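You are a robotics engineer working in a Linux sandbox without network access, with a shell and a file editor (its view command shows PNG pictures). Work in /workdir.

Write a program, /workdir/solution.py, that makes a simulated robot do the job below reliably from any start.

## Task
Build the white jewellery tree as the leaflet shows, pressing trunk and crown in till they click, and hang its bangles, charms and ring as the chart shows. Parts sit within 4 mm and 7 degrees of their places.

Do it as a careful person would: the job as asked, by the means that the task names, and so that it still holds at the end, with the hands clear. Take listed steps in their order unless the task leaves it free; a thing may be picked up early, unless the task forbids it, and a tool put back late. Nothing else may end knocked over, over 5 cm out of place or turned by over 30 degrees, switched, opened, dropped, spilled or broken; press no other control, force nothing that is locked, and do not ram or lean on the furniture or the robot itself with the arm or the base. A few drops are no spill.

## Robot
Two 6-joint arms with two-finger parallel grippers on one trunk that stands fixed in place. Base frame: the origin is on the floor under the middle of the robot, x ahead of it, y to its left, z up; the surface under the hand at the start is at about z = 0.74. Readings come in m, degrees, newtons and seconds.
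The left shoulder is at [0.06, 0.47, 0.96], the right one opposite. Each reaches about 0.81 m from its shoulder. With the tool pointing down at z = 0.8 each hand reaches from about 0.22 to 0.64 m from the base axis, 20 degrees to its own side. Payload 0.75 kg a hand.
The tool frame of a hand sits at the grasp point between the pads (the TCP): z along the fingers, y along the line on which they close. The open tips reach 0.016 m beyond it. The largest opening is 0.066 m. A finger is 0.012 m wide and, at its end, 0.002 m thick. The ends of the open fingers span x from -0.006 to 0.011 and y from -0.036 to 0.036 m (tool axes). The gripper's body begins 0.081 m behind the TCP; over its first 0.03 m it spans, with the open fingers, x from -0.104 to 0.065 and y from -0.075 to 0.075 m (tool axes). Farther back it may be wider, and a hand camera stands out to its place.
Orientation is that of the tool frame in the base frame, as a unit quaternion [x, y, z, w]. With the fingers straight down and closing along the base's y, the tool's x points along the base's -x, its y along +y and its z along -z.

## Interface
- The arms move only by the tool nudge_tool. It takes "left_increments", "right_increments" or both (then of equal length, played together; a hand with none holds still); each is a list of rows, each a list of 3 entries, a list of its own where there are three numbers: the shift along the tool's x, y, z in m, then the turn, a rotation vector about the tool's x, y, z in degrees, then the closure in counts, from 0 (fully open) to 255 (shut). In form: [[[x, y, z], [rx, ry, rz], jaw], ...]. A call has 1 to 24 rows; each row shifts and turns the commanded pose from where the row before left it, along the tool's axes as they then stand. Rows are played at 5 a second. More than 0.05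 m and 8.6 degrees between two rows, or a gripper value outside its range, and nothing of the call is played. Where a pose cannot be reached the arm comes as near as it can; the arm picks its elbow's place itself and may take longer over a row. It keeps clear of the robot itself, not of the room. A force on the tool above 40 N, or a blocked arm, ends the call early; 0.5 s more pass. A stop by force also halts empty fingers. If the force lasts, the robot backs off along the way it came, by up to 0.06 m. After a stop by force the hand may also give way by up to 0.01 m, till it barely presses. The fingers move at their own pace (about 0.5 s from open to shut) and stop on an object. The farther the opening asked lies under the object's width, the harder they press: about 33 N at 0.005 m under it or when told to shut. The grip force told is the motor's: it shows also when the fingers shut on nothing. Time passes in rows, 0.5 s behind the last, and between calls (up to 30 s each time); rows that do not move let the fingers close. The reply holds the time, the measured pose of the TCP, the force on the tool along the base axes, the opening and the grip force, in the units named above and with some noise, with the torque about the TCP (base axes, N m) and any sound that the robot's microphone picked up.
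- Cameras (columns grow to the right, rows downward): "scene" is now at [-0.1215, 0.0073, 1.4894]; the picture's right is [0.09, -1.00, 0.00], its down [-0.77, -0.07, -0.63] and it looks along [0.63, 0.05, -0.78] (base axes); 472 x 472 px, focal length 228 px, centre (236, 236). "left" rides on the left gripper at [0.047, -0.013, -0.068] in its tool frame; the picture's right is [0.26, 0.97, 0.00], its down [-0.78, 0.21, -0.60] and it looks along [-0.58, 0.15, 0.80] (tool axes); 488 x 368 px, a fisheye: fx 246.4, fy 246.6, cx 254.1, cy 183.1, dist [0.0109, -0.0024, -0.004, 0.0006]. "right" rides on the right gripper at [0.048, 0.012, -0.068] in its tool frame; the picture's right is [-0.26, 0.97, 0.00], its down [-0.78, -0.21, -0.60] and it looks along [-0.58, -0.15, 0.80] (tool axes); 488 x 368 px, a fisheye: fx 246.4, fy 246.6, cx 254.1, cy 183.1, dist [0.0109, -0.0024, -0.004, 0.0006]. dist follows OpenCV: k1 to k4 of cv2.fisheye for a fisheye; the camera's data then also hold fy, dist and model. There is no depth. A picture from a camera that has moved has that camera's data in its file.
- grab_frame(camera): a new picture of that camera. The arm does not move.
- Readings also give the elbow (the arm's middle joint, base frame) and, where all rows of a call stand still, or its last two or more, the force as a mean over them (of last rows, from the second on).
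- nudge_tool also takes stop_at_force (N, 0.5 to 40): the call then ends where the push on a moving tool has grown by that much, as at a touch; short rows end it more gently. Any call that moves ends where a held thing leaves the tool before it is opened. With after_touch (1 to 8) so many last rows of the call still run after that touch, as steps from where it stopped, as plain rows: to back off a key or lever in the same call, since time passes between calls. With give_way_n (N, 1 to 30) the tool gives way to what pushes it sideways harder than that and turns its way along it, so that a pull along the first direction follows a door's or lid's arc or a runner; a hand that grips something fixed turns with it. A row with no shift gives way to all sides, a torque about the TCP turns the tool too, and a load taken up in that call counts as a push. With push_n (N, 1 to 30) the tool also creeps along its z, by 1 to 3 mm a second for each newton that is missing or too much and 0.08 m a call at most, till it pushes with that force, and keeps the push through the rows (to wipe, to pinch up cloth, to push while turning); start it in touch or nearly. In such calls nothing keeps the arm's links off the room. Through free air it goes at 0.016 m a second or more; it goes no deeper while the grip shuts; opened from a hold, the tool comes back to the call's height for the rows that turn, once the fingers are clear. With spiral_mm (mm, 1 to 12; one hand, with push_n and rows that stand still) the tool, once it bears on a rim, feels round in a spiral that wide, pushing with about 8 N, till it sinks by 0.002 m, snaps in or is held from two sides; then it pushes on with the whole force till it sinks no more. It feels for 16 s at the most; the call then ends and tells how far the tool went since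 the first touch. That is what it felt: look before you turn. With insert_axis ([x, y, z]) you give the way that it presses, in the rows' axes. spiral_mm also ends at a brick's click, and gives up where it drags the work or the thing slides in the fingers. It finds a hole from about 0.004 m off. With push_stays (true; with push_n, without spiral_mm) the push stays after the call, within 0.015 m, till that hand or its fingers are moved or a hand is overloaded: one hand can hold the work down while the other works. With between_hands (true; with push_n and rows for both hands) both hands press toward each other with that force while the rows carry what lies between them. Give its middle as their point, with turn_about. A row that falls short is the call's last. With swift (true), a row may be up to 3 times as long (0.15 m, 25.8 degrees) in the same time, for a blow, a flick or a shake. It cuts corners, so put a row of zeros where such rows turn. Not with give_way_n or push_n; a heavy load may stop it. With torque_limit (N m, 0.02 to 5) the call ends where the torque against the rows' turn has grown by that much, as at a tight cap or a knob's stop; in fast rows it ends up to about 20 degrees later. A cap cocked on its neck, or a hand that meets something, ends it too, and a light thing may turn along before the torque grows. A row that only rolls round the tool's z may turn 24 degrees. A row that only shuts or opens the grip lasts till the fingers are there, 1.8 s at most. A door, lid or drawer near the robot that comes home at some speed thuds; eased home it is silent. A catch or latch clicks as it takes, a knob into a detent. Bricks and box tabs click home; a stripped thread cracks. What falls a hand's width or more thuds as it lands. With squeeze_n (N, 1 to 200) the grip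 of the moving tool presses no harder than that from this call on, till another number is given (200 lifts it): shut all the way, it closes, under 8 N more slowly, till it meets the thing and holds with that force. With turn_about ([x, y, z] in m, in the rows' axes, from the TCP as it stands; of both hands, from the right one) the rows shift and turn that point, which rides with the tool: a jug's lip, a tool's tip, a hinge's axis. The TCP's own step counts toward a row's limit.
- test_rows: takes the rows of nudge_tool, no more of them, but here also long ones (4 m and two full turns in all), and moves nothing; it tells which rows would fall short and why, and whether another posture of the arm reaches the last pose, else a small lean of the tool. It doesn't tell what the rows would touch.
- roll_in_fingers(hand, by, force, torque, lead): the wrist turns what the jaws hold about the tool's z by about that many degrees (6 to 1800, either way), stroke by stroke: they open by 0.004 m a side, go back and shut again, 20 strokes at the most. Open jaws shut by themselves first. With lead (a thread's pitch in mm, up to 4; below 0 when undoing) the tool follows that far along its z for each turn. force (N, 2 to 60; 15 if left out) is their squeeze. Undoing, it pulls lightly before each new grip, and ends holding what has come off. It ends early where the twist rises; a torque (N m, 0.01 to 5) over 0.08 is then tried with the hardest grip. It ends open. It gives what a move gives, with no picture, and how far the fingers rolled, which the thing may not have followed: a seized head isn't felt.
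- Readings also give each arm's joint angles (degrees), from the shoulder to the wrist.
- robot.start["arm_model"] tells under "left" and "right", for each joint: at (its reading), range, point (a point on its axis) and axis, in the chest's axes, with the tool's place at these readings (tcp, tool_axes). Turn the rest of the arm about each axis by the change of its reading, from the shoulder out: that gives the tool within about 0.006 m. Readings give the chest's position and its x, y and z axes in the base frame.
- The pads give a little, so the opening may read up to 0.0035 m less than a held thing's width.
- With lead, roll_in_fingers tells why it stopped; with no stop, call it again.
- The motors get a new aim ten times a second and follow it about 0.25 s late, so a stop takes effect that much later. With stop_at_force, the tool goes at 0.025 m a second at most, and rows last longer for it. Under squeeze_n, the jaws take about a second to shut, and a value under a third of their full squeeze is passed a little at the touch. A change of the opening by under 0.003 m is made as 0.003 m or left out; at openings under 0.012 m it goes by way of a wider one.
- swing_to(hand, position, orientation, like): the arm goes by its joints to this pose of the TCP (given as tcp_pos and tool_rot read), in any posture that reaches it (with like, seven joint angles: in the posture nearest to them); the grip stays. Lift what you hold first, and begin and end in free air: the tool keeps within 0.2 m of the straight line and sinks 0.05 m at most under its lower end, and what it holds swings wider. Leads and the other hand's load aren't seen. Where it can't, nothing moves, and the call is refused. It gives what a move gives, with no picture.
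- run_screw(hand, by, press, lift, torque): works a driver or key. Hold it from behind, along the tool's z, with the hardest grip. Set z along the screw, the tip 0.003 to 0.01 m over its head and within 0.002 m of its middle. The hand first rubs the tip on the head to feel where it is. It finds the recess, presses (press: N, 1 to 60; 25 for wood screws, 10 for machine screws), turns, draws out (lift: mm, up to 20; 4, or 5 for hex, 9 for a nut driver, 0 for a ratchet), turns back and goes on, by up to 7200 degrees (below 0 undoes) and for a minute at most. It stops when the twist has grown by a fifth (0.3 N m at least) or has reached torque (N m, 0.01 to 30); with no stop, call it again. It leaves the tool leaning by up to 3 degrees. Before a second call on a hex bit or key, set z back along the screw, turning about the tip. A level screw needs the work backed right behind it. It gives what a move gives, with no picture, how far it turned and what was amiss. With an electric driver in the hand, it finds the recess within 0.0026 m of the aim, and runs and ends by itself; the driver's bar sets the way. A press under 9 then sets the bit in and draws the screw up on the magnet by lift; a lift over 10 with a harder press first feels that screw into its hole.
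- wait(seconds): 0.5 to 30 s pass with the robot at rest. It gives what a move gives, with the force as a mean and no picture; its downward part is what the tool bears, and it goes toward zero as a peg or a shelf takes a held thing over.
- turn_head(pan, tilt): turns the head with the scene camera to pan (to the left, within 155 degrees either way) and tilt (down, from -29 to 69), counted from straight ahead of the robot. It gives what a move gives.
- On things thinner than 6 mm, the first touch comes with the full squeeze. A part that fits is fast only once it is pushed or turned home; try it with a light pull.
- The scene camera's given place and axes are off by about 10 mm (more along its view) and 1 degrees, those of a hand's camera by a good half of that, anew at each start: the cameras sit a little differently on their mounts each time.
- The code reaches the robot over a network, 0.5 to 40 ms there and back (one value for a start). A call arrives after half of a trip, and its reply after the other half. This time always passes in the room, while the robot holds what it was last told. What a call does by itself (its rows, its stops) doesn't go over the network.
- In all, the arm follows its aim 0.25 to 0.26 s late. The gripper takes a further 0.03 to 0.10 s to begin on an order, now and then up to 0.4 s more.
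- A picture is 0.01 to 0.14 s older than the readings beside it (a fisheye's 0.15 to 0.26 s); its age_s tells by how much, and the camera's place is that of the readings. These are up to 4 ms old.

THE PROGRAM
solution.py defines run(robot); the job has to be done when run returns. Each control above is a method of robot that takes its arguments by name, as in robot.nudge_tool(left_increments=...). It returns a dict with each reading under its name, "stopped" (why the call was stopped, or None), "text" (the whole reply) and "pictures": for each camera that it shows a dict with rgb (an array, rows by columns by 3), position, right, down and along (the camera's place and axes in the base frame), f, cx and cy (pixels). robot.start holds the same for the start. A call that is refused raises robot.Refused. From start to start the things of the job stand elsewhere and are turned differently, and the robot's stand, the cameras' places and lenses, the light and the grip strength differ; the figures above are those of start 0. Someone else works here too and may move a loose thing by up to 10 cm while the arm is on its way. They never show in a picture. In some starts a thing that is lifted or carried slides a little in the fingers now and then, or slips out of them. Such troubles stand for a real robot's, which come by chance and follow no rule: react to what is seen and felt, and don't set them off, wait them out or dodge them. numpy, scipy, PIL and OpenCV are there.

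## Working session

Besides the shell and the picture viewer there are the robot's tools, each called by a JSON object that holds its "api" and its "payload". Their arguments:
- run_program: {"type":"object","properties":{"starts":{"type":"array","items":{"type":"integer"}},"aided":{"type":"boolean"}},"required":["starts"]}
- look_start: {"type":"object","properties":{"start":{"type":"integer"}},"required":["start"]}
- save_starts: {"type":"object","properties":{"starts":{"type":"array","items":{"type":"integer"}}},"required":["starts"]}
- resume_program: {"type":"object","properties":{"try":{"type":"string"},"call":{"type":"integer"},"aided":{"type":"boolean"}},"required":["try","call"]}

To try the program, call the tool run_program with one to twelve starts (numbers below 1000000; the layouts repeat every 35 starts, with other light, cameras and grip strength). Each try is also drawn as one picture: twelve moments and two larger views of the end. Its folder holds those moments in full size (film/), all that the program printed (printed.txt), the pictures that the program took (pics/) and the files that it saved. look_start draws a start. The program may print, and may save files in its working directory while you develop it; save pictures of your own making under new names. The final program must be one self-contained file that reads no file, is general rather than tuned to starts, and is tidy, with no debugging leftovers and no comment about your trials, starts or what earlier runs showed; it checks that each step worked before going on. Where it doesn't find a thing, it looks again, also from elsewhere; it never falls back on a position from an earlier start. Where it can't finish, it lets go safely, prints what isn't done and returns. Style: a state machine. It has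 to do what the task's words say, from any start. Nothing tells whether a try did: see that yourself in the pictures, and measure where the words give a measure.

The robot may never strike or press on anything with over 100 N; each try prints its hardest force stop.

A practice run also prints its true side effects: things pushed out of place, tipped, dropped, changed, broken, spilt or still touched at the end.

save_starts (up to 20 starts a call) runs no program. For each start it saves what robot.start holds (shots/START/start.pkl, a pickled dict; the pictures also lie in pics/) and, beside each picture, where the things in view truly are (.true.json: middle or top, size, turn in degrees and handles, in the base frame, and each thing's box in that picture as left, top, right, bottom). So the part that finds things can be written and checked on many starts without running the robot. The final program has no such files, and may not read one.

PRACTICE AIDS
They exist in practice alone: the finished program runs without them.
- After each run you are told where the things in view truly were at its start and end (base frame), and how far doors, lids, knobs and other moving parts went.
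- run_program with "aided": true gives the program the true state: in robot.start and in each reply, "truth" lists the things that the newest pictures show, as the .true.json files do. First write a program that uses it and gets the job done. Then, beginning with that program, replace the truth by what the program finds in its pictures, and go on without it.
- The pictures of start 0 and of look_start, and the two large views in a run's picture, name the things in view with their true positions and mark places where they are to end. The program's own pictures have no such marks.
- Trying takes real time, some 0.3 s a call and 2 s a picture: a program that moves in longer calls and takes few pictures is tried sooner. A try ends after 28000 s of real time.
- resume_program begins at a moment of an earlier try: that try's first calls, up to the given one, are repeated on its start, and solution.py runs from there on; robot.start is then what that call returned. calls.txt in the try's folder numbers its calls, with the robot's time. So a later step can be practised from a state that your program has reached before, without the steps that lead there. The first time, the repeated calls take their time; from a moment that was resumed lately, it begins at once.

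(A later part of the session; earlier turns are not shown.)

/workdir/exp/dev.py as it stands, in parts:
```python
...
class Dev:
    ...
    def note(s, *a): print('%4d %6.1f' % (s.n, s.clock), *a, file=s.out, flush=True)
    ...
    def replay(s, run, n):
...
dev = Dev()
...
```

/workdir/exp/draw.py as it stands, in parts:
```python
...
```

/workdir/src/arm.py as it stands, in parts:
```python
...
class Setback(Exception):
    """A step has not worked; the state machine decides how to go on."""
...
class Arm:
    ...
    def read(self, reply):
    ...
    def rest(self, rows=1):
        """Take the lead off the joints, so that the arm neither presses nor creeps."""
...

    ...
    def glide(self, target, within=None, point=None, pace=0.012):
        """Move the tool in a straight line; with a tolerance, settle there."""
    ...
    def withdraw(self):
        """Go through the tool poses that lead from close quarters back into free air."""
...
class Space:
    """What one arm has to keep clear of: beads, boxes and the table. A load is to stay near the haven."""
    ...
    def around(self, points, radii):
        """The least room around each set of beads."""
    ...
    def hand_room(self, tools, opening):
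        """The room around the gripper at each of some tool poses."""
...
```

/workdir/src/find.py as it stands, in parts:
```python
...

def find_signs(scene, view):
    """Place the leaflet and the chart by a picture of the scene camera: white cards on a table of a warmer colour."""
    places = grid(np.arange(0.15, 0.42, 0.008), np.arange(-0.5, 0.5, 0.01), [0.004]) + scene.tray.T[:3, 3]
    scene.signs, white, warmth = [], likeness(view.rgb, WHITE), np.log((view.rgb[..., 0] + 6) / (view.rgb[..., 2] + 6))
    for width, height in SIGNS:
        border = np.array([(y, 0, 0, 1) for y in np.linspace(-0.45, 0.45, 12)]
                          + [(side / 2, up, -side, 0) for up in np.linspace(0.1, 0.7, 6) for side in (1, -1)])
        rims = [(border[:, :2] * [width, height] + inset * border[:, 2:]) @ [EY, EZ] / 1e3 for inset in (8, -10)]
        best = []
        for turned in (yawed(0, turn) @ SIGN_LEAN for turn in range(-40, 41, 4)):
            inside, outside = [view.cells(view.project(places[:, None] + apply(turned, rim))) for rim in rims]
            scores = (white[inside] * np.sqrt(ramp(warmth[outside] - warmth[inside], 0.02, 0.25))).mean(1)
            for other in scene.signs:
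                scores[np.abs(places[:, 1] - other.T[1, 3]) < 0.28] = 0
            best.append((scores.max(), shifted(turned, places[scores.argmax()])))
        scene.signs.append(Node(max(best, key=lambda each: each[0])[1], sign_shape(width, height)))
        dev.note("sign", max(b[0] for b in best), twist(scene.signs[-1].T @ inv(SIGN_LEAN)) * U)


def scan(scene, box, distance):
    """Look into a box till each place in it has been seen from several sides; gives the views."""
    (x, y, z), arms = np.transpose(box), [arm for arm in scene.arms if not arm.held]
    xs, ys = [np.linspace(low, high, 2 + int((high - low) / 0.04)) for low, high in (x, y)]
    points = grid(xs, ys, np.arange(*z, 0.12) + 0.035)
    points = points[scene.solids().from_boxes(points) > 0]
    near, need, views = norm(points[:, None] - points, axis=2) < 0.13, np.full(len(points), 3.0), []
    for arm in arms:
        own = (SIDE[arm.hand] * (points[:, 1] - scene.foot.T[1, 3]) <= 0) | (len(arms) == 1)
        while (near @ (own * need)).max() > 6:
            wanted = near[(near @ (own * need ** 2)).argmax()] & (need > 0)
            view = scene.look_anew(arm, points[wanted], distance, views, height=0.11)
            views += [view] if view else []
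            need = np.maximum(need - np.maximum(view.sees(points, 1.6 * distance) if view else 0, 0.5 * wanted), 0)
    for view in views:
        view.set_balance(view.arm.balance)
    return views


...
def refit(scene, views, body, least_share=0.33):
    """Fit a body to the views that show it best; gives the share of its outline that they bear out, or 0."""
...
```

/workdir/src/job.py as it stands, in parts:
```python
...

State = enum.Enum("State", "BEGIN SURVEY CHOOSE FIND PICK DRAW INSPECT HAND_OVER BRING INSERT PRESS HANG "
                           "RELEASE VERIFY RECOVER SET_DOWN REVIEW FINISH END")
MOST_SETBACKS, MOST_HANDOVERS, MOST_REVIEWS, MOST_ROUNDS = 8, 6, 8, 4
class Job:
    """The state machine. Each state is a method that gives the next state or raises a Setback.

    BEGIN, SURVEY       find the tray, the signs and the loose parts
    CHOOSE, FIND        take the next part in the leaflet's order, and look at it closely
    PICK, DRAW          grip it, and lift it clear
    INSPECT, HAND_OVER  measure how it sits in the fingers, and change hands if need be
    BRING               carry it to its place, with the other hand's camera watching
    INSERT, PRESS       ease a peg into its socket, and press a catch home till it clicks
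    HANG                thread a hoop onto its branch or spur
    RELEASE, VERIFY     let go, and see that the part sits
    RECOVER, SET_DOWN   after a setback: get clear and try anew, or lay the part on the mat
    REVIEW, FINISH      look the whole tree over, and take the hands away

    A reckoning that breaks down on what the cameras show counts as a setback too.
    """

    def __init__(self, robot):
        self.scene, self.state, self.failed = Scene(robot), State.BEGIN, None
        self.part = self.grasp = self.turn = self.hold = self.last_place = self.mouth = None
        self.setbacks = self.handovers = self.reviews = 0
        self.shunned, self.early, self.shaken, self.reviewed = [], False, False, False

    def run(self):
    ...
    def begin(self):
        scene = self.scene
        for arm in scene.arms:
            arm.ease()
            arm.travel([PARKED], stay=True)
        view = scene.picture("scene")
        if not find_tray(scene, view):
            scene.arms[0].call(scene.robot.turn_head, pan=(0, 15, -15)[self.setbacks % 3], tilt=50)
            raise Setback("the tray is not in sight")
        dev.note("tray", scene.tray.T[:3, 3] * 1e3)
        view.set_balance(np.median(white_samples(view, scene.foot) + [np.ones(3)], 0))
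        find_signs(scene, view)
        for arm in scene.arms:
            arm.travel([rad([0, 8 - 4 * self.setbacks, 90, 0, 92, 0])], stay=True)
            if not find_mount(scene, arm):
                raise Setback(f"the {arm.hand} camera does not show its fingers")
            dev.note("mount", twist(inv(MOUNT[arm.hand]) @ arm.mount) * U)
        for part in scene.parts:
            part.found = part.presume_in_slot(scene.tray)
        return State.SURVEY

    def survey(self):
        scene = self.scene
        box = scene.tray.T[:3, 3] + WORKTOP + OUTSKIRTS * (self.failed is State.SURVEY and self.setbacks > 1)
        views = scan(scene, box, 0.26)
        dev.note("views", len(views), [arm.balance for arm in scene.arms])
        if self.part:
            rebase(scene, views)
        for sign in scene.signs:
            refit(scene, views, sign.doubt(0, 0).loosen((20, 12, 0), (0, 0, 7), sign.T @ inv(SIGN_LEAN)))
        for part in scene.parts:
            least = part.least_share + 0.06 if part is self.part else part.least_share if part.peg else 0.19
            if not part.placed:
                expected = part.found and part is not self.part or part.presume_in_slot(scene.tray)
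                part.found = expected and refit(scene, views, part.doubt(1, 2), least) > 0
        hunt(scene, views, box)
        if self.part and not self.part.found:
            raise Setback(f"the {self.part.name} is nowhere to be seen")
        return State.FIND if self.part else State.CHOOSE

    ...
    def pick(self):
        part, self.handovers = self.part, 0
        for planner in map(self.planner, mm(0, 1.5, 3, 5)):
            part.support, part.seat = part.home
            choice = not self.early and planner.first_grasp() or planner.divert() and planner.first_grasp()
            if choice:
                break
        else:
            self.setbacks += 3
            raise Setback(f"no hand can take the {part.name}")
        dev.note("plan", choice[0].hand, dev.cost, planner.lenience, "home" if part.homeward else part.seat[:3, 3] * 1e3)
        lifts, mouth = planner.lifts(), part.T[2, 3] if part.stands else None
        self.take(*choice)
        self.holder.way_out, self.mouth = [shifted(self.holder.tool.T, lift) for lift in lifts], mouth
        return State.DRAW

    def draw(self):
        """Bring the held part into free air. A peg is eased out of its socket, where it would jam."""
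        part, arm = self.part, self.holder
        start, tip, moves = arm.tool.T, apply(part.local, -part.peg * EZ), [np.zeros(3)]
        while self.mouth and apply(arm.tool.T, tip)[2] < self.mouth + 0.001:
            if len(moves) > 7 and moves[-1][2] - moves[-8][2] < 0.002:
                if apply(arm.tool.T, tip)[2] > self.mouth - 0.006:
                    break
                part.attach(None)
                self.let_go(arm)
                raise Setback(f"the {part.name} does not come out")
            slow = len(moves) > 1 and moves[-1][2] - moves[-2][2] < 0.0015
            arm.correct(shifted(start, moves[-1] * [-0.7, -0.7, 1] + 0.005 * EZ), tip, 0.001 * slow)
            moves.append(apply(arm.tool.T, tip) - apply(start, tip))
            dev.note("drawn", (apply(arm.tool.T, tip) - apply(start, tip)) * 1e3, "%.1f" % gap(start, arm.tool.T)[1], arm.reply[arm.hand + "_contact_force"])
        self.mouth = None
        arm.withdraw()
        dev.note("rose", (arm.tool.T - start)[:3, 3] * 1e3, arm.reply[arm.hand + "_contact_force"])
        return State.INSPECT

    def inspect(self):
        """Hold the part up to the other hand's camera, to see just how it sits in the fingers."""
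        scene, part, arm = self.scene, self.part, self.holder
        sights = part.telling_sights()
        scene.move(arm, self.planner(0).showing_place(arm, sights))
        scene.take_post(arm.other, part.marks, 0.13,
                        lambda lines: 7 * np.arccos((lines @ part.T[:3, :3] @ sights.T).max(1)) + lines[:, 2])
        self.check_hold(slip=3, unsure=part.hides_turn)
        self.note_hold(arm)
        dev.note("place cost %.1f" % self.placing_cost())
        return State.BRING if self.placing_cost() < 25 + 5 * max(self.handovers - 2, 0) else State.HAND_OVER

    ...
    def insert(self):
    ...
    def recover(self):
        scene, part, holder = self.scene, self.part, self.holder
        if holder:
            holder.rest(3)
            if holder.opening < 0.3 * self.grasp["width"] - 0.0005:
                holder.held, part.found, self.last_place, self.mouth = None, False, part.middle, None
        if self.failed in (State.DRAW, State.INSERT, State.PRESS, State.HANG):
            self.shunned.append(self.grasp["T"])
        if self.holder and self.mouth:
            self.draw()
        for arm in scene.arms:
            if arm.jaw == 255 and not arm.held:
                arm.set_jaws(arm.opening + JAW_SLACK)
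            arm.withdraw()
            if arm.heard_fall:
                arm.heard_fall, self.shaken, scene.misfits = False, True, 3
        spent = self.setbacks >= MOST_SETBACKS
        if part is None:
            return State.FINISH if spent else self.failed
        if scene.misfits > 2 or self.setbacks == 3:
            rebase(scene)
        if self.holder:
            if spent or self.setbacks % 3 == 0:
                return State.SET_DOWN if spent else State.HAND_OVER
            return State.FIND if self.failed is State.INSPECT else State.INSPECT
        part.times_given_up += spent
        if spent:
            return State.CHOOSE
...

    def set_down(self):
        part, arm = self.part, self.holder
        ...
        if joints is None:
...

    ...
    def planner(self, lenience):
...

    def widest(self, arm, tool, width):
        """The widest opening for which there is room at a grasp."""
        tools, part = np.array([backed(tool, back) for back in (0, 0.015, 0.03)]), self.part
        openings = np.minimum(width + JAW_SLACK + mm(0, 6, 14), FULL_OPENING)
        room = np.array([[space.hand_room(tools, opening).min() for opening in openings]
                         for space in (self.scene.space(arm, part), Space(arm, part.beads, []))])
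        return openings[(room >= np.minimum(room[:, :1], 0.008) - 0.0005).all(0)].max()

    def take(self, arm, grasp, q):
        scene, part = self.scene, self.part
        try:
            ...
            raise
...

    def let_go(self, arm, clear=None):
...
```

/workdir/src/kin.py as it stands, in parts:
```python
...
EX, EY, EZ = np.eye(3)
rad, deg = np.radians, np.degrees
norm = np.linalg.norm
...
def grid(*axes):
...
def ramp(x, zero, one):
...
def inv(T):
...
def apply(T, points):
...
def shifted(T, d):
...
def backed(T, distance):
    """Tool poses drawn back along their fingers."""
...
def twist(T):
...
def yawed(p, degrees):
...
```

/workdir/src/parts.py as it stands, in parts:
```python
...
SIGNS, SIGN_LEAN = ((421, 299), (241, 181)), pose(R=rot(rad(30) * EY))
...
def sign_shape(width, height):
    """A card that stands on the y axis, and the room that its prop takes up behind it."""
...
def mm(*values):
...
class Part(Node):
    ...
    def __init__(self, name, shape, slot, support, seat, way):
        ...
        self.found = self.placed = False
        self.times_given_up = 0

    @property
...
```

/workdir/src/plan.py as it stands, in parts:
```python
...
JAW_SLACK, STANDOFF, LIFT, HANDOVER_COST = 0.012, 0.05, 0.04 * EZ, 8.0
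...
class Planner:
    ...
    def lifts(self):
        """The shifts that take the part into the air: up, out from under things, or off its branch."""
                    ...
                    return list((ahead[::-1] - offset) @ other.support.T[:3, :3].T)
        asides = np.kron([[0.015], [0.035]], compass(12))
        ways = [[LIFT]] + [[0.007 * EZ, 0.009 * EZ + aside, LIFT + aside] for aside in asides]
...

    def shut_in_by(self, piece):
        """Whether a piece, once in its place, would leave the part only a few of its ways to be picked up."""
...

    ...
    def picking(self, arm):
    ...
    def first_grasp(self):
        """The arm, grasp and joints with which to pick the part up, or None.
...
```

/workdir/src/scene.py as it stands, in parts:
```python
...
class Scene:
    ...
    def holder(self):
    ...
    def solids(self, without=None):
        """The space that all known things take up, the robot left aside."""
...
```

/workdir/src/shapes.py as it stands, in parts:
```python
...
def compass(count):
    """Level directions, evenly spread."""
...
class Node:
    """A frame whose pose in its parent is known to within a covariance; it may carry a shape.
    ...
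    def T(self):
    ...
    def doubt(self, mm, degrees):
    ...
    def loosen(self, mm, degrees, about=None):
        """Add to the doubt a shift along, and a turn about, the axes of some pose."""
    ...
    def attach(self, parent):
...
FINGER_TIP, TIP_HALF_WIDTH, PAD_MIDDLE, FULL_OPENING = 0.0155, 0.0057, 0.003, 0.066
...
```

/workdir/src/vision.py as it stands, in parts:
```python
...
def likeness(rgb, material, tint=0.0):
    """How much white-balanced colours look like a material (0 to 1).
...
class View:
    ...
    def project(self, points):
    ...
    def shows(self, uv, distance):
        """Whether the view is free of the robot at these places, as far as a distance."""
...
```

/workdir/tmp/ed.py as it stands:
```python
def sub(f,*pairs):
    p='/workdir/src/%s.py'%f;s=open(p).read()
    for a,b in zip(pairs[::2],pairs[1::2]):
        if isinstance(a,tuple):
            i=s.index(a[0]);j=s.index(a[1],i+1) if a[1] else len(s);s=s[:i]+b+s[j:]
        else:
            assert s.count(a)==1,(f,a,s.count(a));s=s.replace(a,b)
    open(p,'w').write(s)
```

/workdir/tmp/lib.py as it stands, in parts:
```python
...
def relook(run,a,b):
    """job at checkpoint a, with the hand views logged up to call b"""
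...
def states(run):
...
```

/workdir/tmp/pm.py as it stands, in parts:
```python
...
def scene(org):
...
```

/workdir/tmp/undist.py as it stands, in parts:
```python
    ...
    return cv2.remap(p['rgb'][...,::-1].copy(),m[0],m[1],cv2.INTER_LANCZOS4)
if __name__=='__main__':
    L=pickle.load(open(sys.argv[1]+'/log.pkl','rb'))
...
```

```bash
cd /workdir && export OMP_NUM_THREADS=1 OPENBLAS_NUM_THREADS=1; sed -n '/    def set_balance/,/^class Outline/p' src/vision.py | grep -vE '^\s*$' | sed -n 1,50p; python3 - <<'E'
exec(open('/workdir/tmp/ed.py').read())
sub('find',("def find_signs","def scan"),
'''def card_rims(view, inside, outside):
    """How well pairs of points show white inside and a warmer colour outside, and whether they are in sight."""
    uv = view.project(np.array([inside, outside]))
    cells, seen = view.cells(uv), view.shows(uv, 1.0).all(0)
    warmth = np.log((view.rgb[..., 0] + 6) / (view.rgb[..., 2] + 6))[cells]
    return seen * likeness(view.rgb, WHITE)[cells][0] * np.sqrt(ramp(warmth[1] - warmth[0], 0.02, 0.25)), seen


def find_signs(scene, views):
    """Place the leaflet and the chart, white cards that stand behind the tray."""
    places = grid(np.arange(0.15, 0.42, 0.008), np.arange(-0.5, 0.5, 0.01), [0.004]) + scene.tray.T[:3, 3]
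    scene.signs = []
    for width, height in SIGNS:
        border = np.array([(y, 0, 0, 1) for y in np.linspace(-0.45, 0.45, 12)]
                          + [(side / 2, up, -side, 0) for up in np.linspace(0.1, 0.7, 6) for side in (1, -1)])
        rims = [(border[:, :2] * [width, height] + inset * border[:, 2:]) @ [EY, EZ] / 1e3 for inset in (8, -10)]
        best = []
        for turned in (yawed(0, turn) @ SIGN_LEAN for turn in range(-40, 41, 4)):
            points = [places[:, None] + apply(turned, rim) for rim in rims]
            votes, voters = np.sum([card_rims(view, *points) for view in views], 0)
            scores = np.mean(votes / (voters + 0.3), 1)
            best.append((scores.max(), shifted(turned, places[scores.argmax()])))
        scene.signs.append(Node(max(best, key=lambda each: each[0])[1], sign_shape(width, height)))
        places = places[np.abs(places[:, 1] - scene.signs[-1].T[1, 3]) > 0.28]
        dev.note("sign", max(b[0] for b in best), twist(scene.signs[-1].T @ inv(SIGN_LEAN)) * U)


def fit_signs(scene, views):
    """Fit the signs to some views; says whether these bear them out."""
    for sign in scene.signs:
        sign.doubt(0, 0).loosen((20, 12, 0), (0, 0, 7), sign.T @ inv(SIGN_LEAN))
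    return min(refit(scene, views, sign) for sign in scene.signs) > 0.5


''')
sub('job',"find_signs(scene, view)","find_signs(scene, [view])",
("        for sign in scene.signs:\n            refit","        for part in scene.parts:\n            least"),
'''        if not fit_signs(scene, views):
            find_signs(scene, views)
            fit_signs(scene, views)
''')
E
cat > tmp/s3.py <<'E'
exec(open('tmp/lib.py').read())
for run in sys.argv[1:]:
    n=[s[0] for s in states(run) if s[1]=='SURVEY'][0];m=[s[0] for s in states(run) if s[1]=='CHOOSE'][0]
    notes=[];keep=dev.note;dev.note=lambda *a:notes.append(a);dev.show=lambda *a:None
    job,views=relook(run,n,m);sc=job.scene;notes.clear();t=time.time()
    find_signs(sc,views);t=time.time()-t
    a=[np.r_[x[1]*100,x[2][:2]-sc.tray.T[:2,3]*1e3,x[2][5]].round() for x in notes];notes.clear()
    ok=fit_signs(sc,views)
    print(run,'%.0fs'%t,*a,ok,[x[2] for x in notes],*[(twist(s.T@inv(SIGN_LEAN))*U-np.r_[sc.tray.T[:3,3]*1e3,0,0,0]).round(1) for s in sc.signs],flush=True)
E
python3 tmp/s3.py 029_start112 029_start147 029_start98 029_start99 029_start101 & python3 tmp/s3.py 029_start90 029_start97 029_start100 029_start103; wait
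```

```text
    def set_balance(self, balance):
        self.balance = balance
        self.rgb = cv2.GaussianBlur(np.float32(self.raw), (0, 0), 0.6) * np.float32(balance)
        self._oriented = {}
    @property
    def eye(self):
        return self.node.T[:3, 3]
    def cover(self, corners):
        """Note that the convex hull of some points of the robot blocks the view."""
        local = apply(inv(self.node.T), corners)
        a, b = np.triu_indices(len(local), 1)
        s = np.linspace(0, 1, 9)[:, None, None]
        local = (local[a] + s * (local[b] - local[a])).reshape(-1, 3)
        local = local[local[:, 2] > 0.1 * norm(local, axis=1)]
        if len(local) > 2:
            rim = unit(local[cv2.convexHull(np.float32(local[:, :2] / local[:, 2:]), returnPoints=False)[:, 0]])
            rim = np.swapaxes(rim + s * (np.roll(rim, -1, 0) - rim), 0, 1).reshape(-1, 3)
            mask, polygon = np.zeros_like(self.clear), [np.int32(np.rint(self.pixels(rim)))]
            cv2.polylines(cv2.fillPoly(mask, polygon, 1), polygon, True, 1, 5)
            self.depth[mask > 0] = np.minimum(self.depth[mask > 0], np.median(norm(local, axis=1)) - 0.03)
    def pixels(self, local):
        """Picture places of points given in the camera's frame."""
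        if self.dist is None:
            return local[..., :2] / np.maximum(local[..., 2:], 1e-3) * self.focal + self.centre
        r = np.hypot(local[..., 0], local[..., 1]) + 1e-12
        a = np.arctan2(r, local[..., 2])
        s, k = np.minimum(a * a, 1.7), self.dist
        bent = a * (1 + s * (k[0] + s * (k[1] + s * (k[2] + s * k[3]))))
        return local[..., :2] * (bent / r)[..., None] * self.focal + self.centre
    def project(self, points):
        return self.pixels(apply(inv(self.node.T), points))
    def cells(self, uv):
        """Row and column indices of picture places, held within the picture."""
        at = np.clip(np.rint(uv), 0, self.size - 1).astype(np.intp)
        return at[..., 1], at[..., 0]
    def shows(self, uv, distance):
        """Whether the view is free of the robot at these places, as far as a distance."""
        return self.depth[self.cells(uv)] > distance
    def sees(self, points, farthest):
        distance = norm(points - self.eye, axis=-1)
        return self.shows(self.project(points), distance) & (distance < farthest)
    def oriented(self, blur):
        """Nearness to an edge (0 to 255), for each of eight directions of its normal."""
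        if blur not in self._oriented:
            level = np.log(self.rgb + 25)
            gx, gy = cv2.Sobel(level, -1, 1, 0) / 8, cv2.Sobel(level, -1, 0, 1) / 8
            maps = []
            for turn in np.arange(8) * np.pi / 8:
                c, s = np.float32(np.cos(turn)), np.float32(np.sin(turn))
                across, along = gx * c + gy * s, gy * c - gx * s
029_start90 9s [  64.  230. -320.   -8.] [ 84. 238. 330.  16.] True ['blur 11.8 share 0.80 w 271', 'blur 8.7 share 0.77 w 246'] [ 234.  -320.7    4.     0.    -0.    -9.3] [238.2 330.5   4.   -0.   -0.   14.9]
029_start112 10s [  71.  278. -330.   16.] [ 68. 206. 320.   0.] True ['blur 11.8 share 0.77 w 274', 'blur 12.9 share 0.66 w 293'] [ 277.9 -328.8    4.     0.    -0.    17. ] [206.8 320.3   4.   -0.   -0.    0.1]
029_start97 10s [  61.  246. -360.    0.] [ 81. 230. 310.  12.] True ['blur 11.4 share 0.79 w 244', 'blur 10.0 share 0.70 w 297'] [ 245.4 -362.6    4.     0.    -0.    -0.9] [233.5 310.9   4.    0.   -0.   11.4]
029_start147 10s [  63.  278. -330.   16.] [ 76. 206. 320.   0.] True ['blur 14.2 share 0.60 w 289', 'blur 9.9 share 0.62 w 314'] [ 280.2 -327.6    4.     0.     0.    15.8] [206.8 320.6   4.    0.   -0.    0.2]
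029_start100 10s [  46.  238. -370.   16.] [ 81. 238. 310.  -4.] True ['blur 16.7 share 0.77 w 304', 'blur 10.4 share 0.80 w 304'] [ 236.8 -367.1    4.    -0.     0.    14.4] [236.8 312.7   4.   -0.   -0.   -5.5]
029_start98 9s [  60.  238. -320.   -4.] [ 69. 254. 380. -28.] True ['blur 10.0 share 0.79 w 308', 'blur 11.7 share 0.81 w 250'] [ 233.9 -328.9    4.     0.    -0.    -2. ] [252.2 381.4   4.   -0.   -0.  -27.9]
029_start103 8s [  71.  214. -300.    8.] [ 67. 182. 330.   0.] True ['blur 15.0 share 0.71 w 374', 'blur 11.9 share 0.66 w 311'] [ 217.3 -305.7    4.     0.    -0.     9.1] [180.4 331.9   4.   -0.   -0.   -1.1]
029_start99 9s [  64.  238. -360.    0.] [ 67. 230. 330. -24.] True ['blur 12.2 share 0.72 w 367', 'blur 12.9 share 0.78 w 309'] [ 235.7 -356.     4.    -0.    -0.    -1. ] [231.1 329.8   4.    0.   -0.  -24.8]
029_start101 9s [  56.  278. -370.   16.] [ 82. 230. 290.  12.] True ['blur 13.0 share 0.83 w 316', 'blur 12.9 share 0.77 w 175'] [ 274.2 -367.6    4.     0.    -0.    15.1] [229.5 291.9   4.   -0.   -0.   12.2]
```

```bash
cd /workdir && export OMP_NUM_THREADS=1 OPENBLAS_NUM_THREADS=1; python3 - <<'E'
exec(open('/workdir/tmp/ed.py').read())
sub('plan',
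("        asides = np.kron([[0.015], [0.035]], compass(12))","    def shut_in_by"),
'''        if part.stands or part.parent:
            return [LIFT]
        short, middling, long = mm(8, 15, 35)[:, None, None] * compass(12)
        ways = ([[LIFT]] + [[LIFT / 2 + aside, LIFT + aside] for aside in [*short, *middling]]
                + [[0.007 * EZ, 0.009 * EZ + aside, LIFT + aside] for aside in [*middling, *long]])
        space, beads, steps = self.scene.solids(part), part.beads, np.linspace(0.2, 1, 5)[:, None]
        paths = [np.vstack([a + steps * (b - a) for a, b in itertools.pairwise([0 * LIFT] + way)]) for way in ways]
        costs = [ramp(space.around(path[path[:, 2] > 0.006, None] + beads[:, :3], beads[:, 3]), 0.004, -0.006).max()
                 + 3 * norm(path[-1, :2]) + sum(0.5 * ramp(norm(path[-1] - snag), 0.02, 0) for snag in part.snags)
                 for path in paths]
        return ways[np.argmin(costs)]

''')
sub('parts',"        self.times_given_up = 0\n","        self.times_given_up, self.snags = 0, []\n")
sub('job',
'PICK DRAW INSPECT HAND_OVER BRING INSERT PRESS HANG "\n                           "RELEASE VERIFY RECOVER SET_DOWN REVIEW FINISH END")',
'PICK DRAW LIFT INSPECT HAND_OVER BRING INSERT PRESS HANG "\n                           "RELEASE VERIFY RECOVER PUT_BACK SET_DOWN REVIEW FINISH END")',
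"    PICK, DRAW          grip it, and lift it clear\n",
"    PICK, DRAW, LIFT    grip it, and draw it from its socket or lift it from where it lies\n",
"    RECOVER, SET_DOWN   after a setback: get clear and try anew, or lay the part on the mat\n",
"    RECOVER             after a setback: get clear and try anew\n    PUT_BACK, SET_DOWN  lay the part where it was, or on a free place of the mat\n",
"        self.shunned, self.early, self.shaken, self.reviewed = [], False, False, False\n",
"        self.shunned, self.lifts, self.way_down = [], [], []\n        self.early = self.shaken = self.reviewed = False\n",
("        lifts, mouth = planner.lifts()","    def draw(self):"),
'''        self.lifts, mouth = planner.lifts(), part.T[2, 3] if part.stands else None
        self.take(*choice)
        self.holder.way_out, self.mouth = [shifted(self.holder.tool.T, lift) for lift in self.lifts], mouth
        return State.DRAW if mouth else State.LIFT

''',
'"""Bring the held part into free air. A peg is eased out of its socket, where it would jam."""',
'"""Ease the held part\'s peg out of its socket, where it would jam, and bring it into free air."""',
"    def inspect(self):",
'''    def lift(self):
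        """Take the held part into free air, and note the way down, in case it catches on something."""
        arm, self.way_down = self.holder, []
        while arm.way_out:
            self.way_down.insert(0, arm.tool.T)
            arm.glide(arm.way_out.pop(0), pace=0.007)
        arm.rest()
        dev.note("rose", (arm.tool.T - self.way_down[-1])[:3, 3] * 1e3, arm.reply[arm.hand + "_contact_force"])
        return State.INSPECT

    def inspect(self):''',
"        if self.failed in (State.DRAW, State.INSERT, State.PRESS, State.HANG):\n            self.shunned.append(self.grasp[\"T\"])\n",
"        if self.failed in (State.DRAW, State.LIFT, State.INSERT, State.PRESS, State.HANG):\n            self.shunned.append(self.grasp[\"T\"])\n"
"        if self.holder and self.failed in (State.LIFT, State.PUT_BACK):\n            return State.PUT_BACK\n",
"    def set_down(self):",
'''    def put_back(self):
        part, arm = self.part, self.holder
        part.snags.append(self.lifts[-1])
        arm.way_out = self.way_down
        arm.withdraw()
        part.attach(None)
        self.let_go(arm)
        raise Setback(f"the {part.name} had to be put back")

    def set_down(self):''',
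("    def widest(self","    def take(self"),
'''    def widest(self, arm, tool, width):
        """An opening for a grasp: of a few, one step less than the widest for which there is room."""
        tools, part = np.array([backed(tool, back) for back in (0, 0.015, 0.03)]), self.part
        openings = width + JAW_SLACK + mm(0, 6, 14, 20)
        room = np.array([[space.hand_room(tools, opening).min() for opening in openings]
                         for space in (self.scene.space(arm, part), Space(arm, part.beads, []))])
        fitting = np.cumprod((room >= np.minimum(room[:, :1], 0.007) - 0.0005).all(0)).sum()
        return min(openings[max(fitting - 2, 0)], FULL_OPENING)

''')
E
cat > tmp/e3.py <<'E'
exec(open('tmp/lib.py').read())
def fresh(run,n):
    job=dev.replay(run,n);sc=job.scene
    for p in sc.parts: p.snags=[]
    return job
def resign(sc,poses):
    sc.signs=[Node(yawed(sc.tray.T[:3,3]+mm(x,y,4),t)@SIGN_LEAN,sign_shape(*s)) for (x,y,t),s in zip(poses,SIGNS)]
if __name__=='__main__':
  for run,n in (('029_start147',69),('029_start112',70)):
    job=fresh(run,n);sc=job.scene;part=job.part;resign(sc,[(278,-329,17),(206.8,320.5,0)])
    for snags in ([],):
        part.snags=snags;pl=job.planner(0);print(run,'lifts',np.array(pl.lifts())*1e3)
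        for L in (0,1.5,3):
            pl=job.planner(L/1e3);c=pl.picking(sc.arms[0])[0];g=pl.grasps
            ok=np.isfinite(c);cs=np.unique((g['centre'][ok]*1e3/8).round()*8,axis=0,return_counts=True)
            ch=pl.first_grasp()
            print(L,ok.sum(),c.min(),list(zip(map(list,cs[0].astype(int).tolist()),cs[1].tolist())),ch and (dev.cost,ch[1]['centre']*1e3,deg(ch[2])))
E
python3 tmp/e3.py
```

```text
029_start147 lifts [[ 4.   -6.93 20.  ]
 [ 4.   -6.93 40.  ]]
0 0 inf [] None
1.5 0 inf [] None
3 0 inf [] None
029_start112 lifts [[ 4.   -6.93 20.  ]
 [ 4.   -6.93 40.  ]]
0 0 inf [] None
1.5 0 inf [] None
3 0 inf [] None
```

```bash
cd /workdir && ls && cat src/ORDER && wc -l src/*.py && cat tmp/e3.py && cat tmp/lib.py
```

```text
__pycache__
exp
mk.py
pics
runs
shots
solution.py
src
start0
tmp
kin shapes vision parts arm scene find plan job
   463 src/arm.py
   287 src/find.py
   484 src/job.py
   219 src/kin.py
   443 src/parts.py
   291 src/plan.py
   208 src/scene.py
   278 src/shapes.py
   264 src/vision.py
  2937 total
exec(open('tmp/lib.py').read())
def fresh(run,n):
    job=dev.replay(run,n);sc=job.scene
    for p in sc.parts: p.snags=[]
    return job
def resign(sc,poses):
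    sc.signs=[Node(yawed(sc.tray.T[:3,3]+mm(x,y,4),t)@SIGN_LEAN,sign_shape(*s)) for (x,y,t),s in zip(poses,SIGNS)]
if __name__=='__main__':
  for run,n in (('029_start147',69),('029_start112',70)):
    job=fresh(run,n);sc=job.scene;part=job.part;resign(sc,[(278,-329,17),(206.8,320.5,0)])
    for snags in ([],):
        part.snags=snags;pl=job.planner(0);print(run,'lifts',np.array(pl.lifts())*1e3)
        for L in (0,1.5,3):
            pl=job.planner(L/1e3);c=pl.picking(sc.arms[0])[0];g=pl.grasps
            ok=np.isfinite(c);cs=np.unique((g['centre'][ok]*1e3/8).round()*8,axis=0,return_counts=True)
            ch=pl.first_grasp()
            print(L,ok.sum(),c.min(),list(zip(map(list,cs[0].astype(int).tolist()),cs[1].tolist())),ch and (dev.cost,ch[1]['centre']*1e3,deg(ch[2])))
import pickle,sys,time,json,os,glob
SRC=open('/workdir/src/ORDER').read().split()
for f in SRC: exec(compile(open(f'/workdir/src/{f}.py').read(),f'/workdir/src/{f}.py','exec'))
exec(open('/workdir/exp/draw.py').read())
def loadpics(run):
    L=pickle.load(open(run+'/log.pkl','rb'));out=[];last=None
    for e in L:
        if 'left_tcp_pos' in e['rep']: last=e
        if e['name']=='grab_frame':
            c,p=list(e['rep']['pictures'].items())[0]; out.append(dict(cam=c,pic=p,rep=last['rep']))
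    return out
exec(compile(open('/workdir/exp/dev.py').read(),'/workdir/exp/dev.py','exec'))
def entries(run):
    f=open(glob.glob('/workdir/runs/%s*'%run)[0]+'/log.pkl','rb')
    while True:
        try: yield Unpick(f).load()
        except EOFError: return
def relook(run,a,b):
    """job at checkpoint a, with the hand views logged up to call b"""
    job=dev.replay(run,a);sc=job.scene;views=[]
    class R:
        def grab_frame(s,camera): return e['rep']
    sc.robot=R()
    for e in entries(run):
        if e['n']>b: break
        if e['n']>a and isinstance(e['rep'],dict):
            if e['name']=='grab_frame':
                c=list(e['rep']['pictures'])[0];p=e['rep']['pictures'][c]
                if c!='scene': views.append(sc.look(sc.arms[HANDS.index(c)]));views[-1].n=e['n']
            elif 'left_tcp_pos' in e['rep']:
                for arm in sc.arms: arm.read(e['rep'])
    for v in views: v.set_balance(v.arm.balance)
    return job,views
def states(run):
    return [(int(l.split()[0]),l.split()[3],l.split('=====')[1].split(' wall')[0].split(None,1)[1:]) for l in open(glob.glob('/workdir/runs/%s*'%run)[0]+'/out.txt') if '=====' in l]
```

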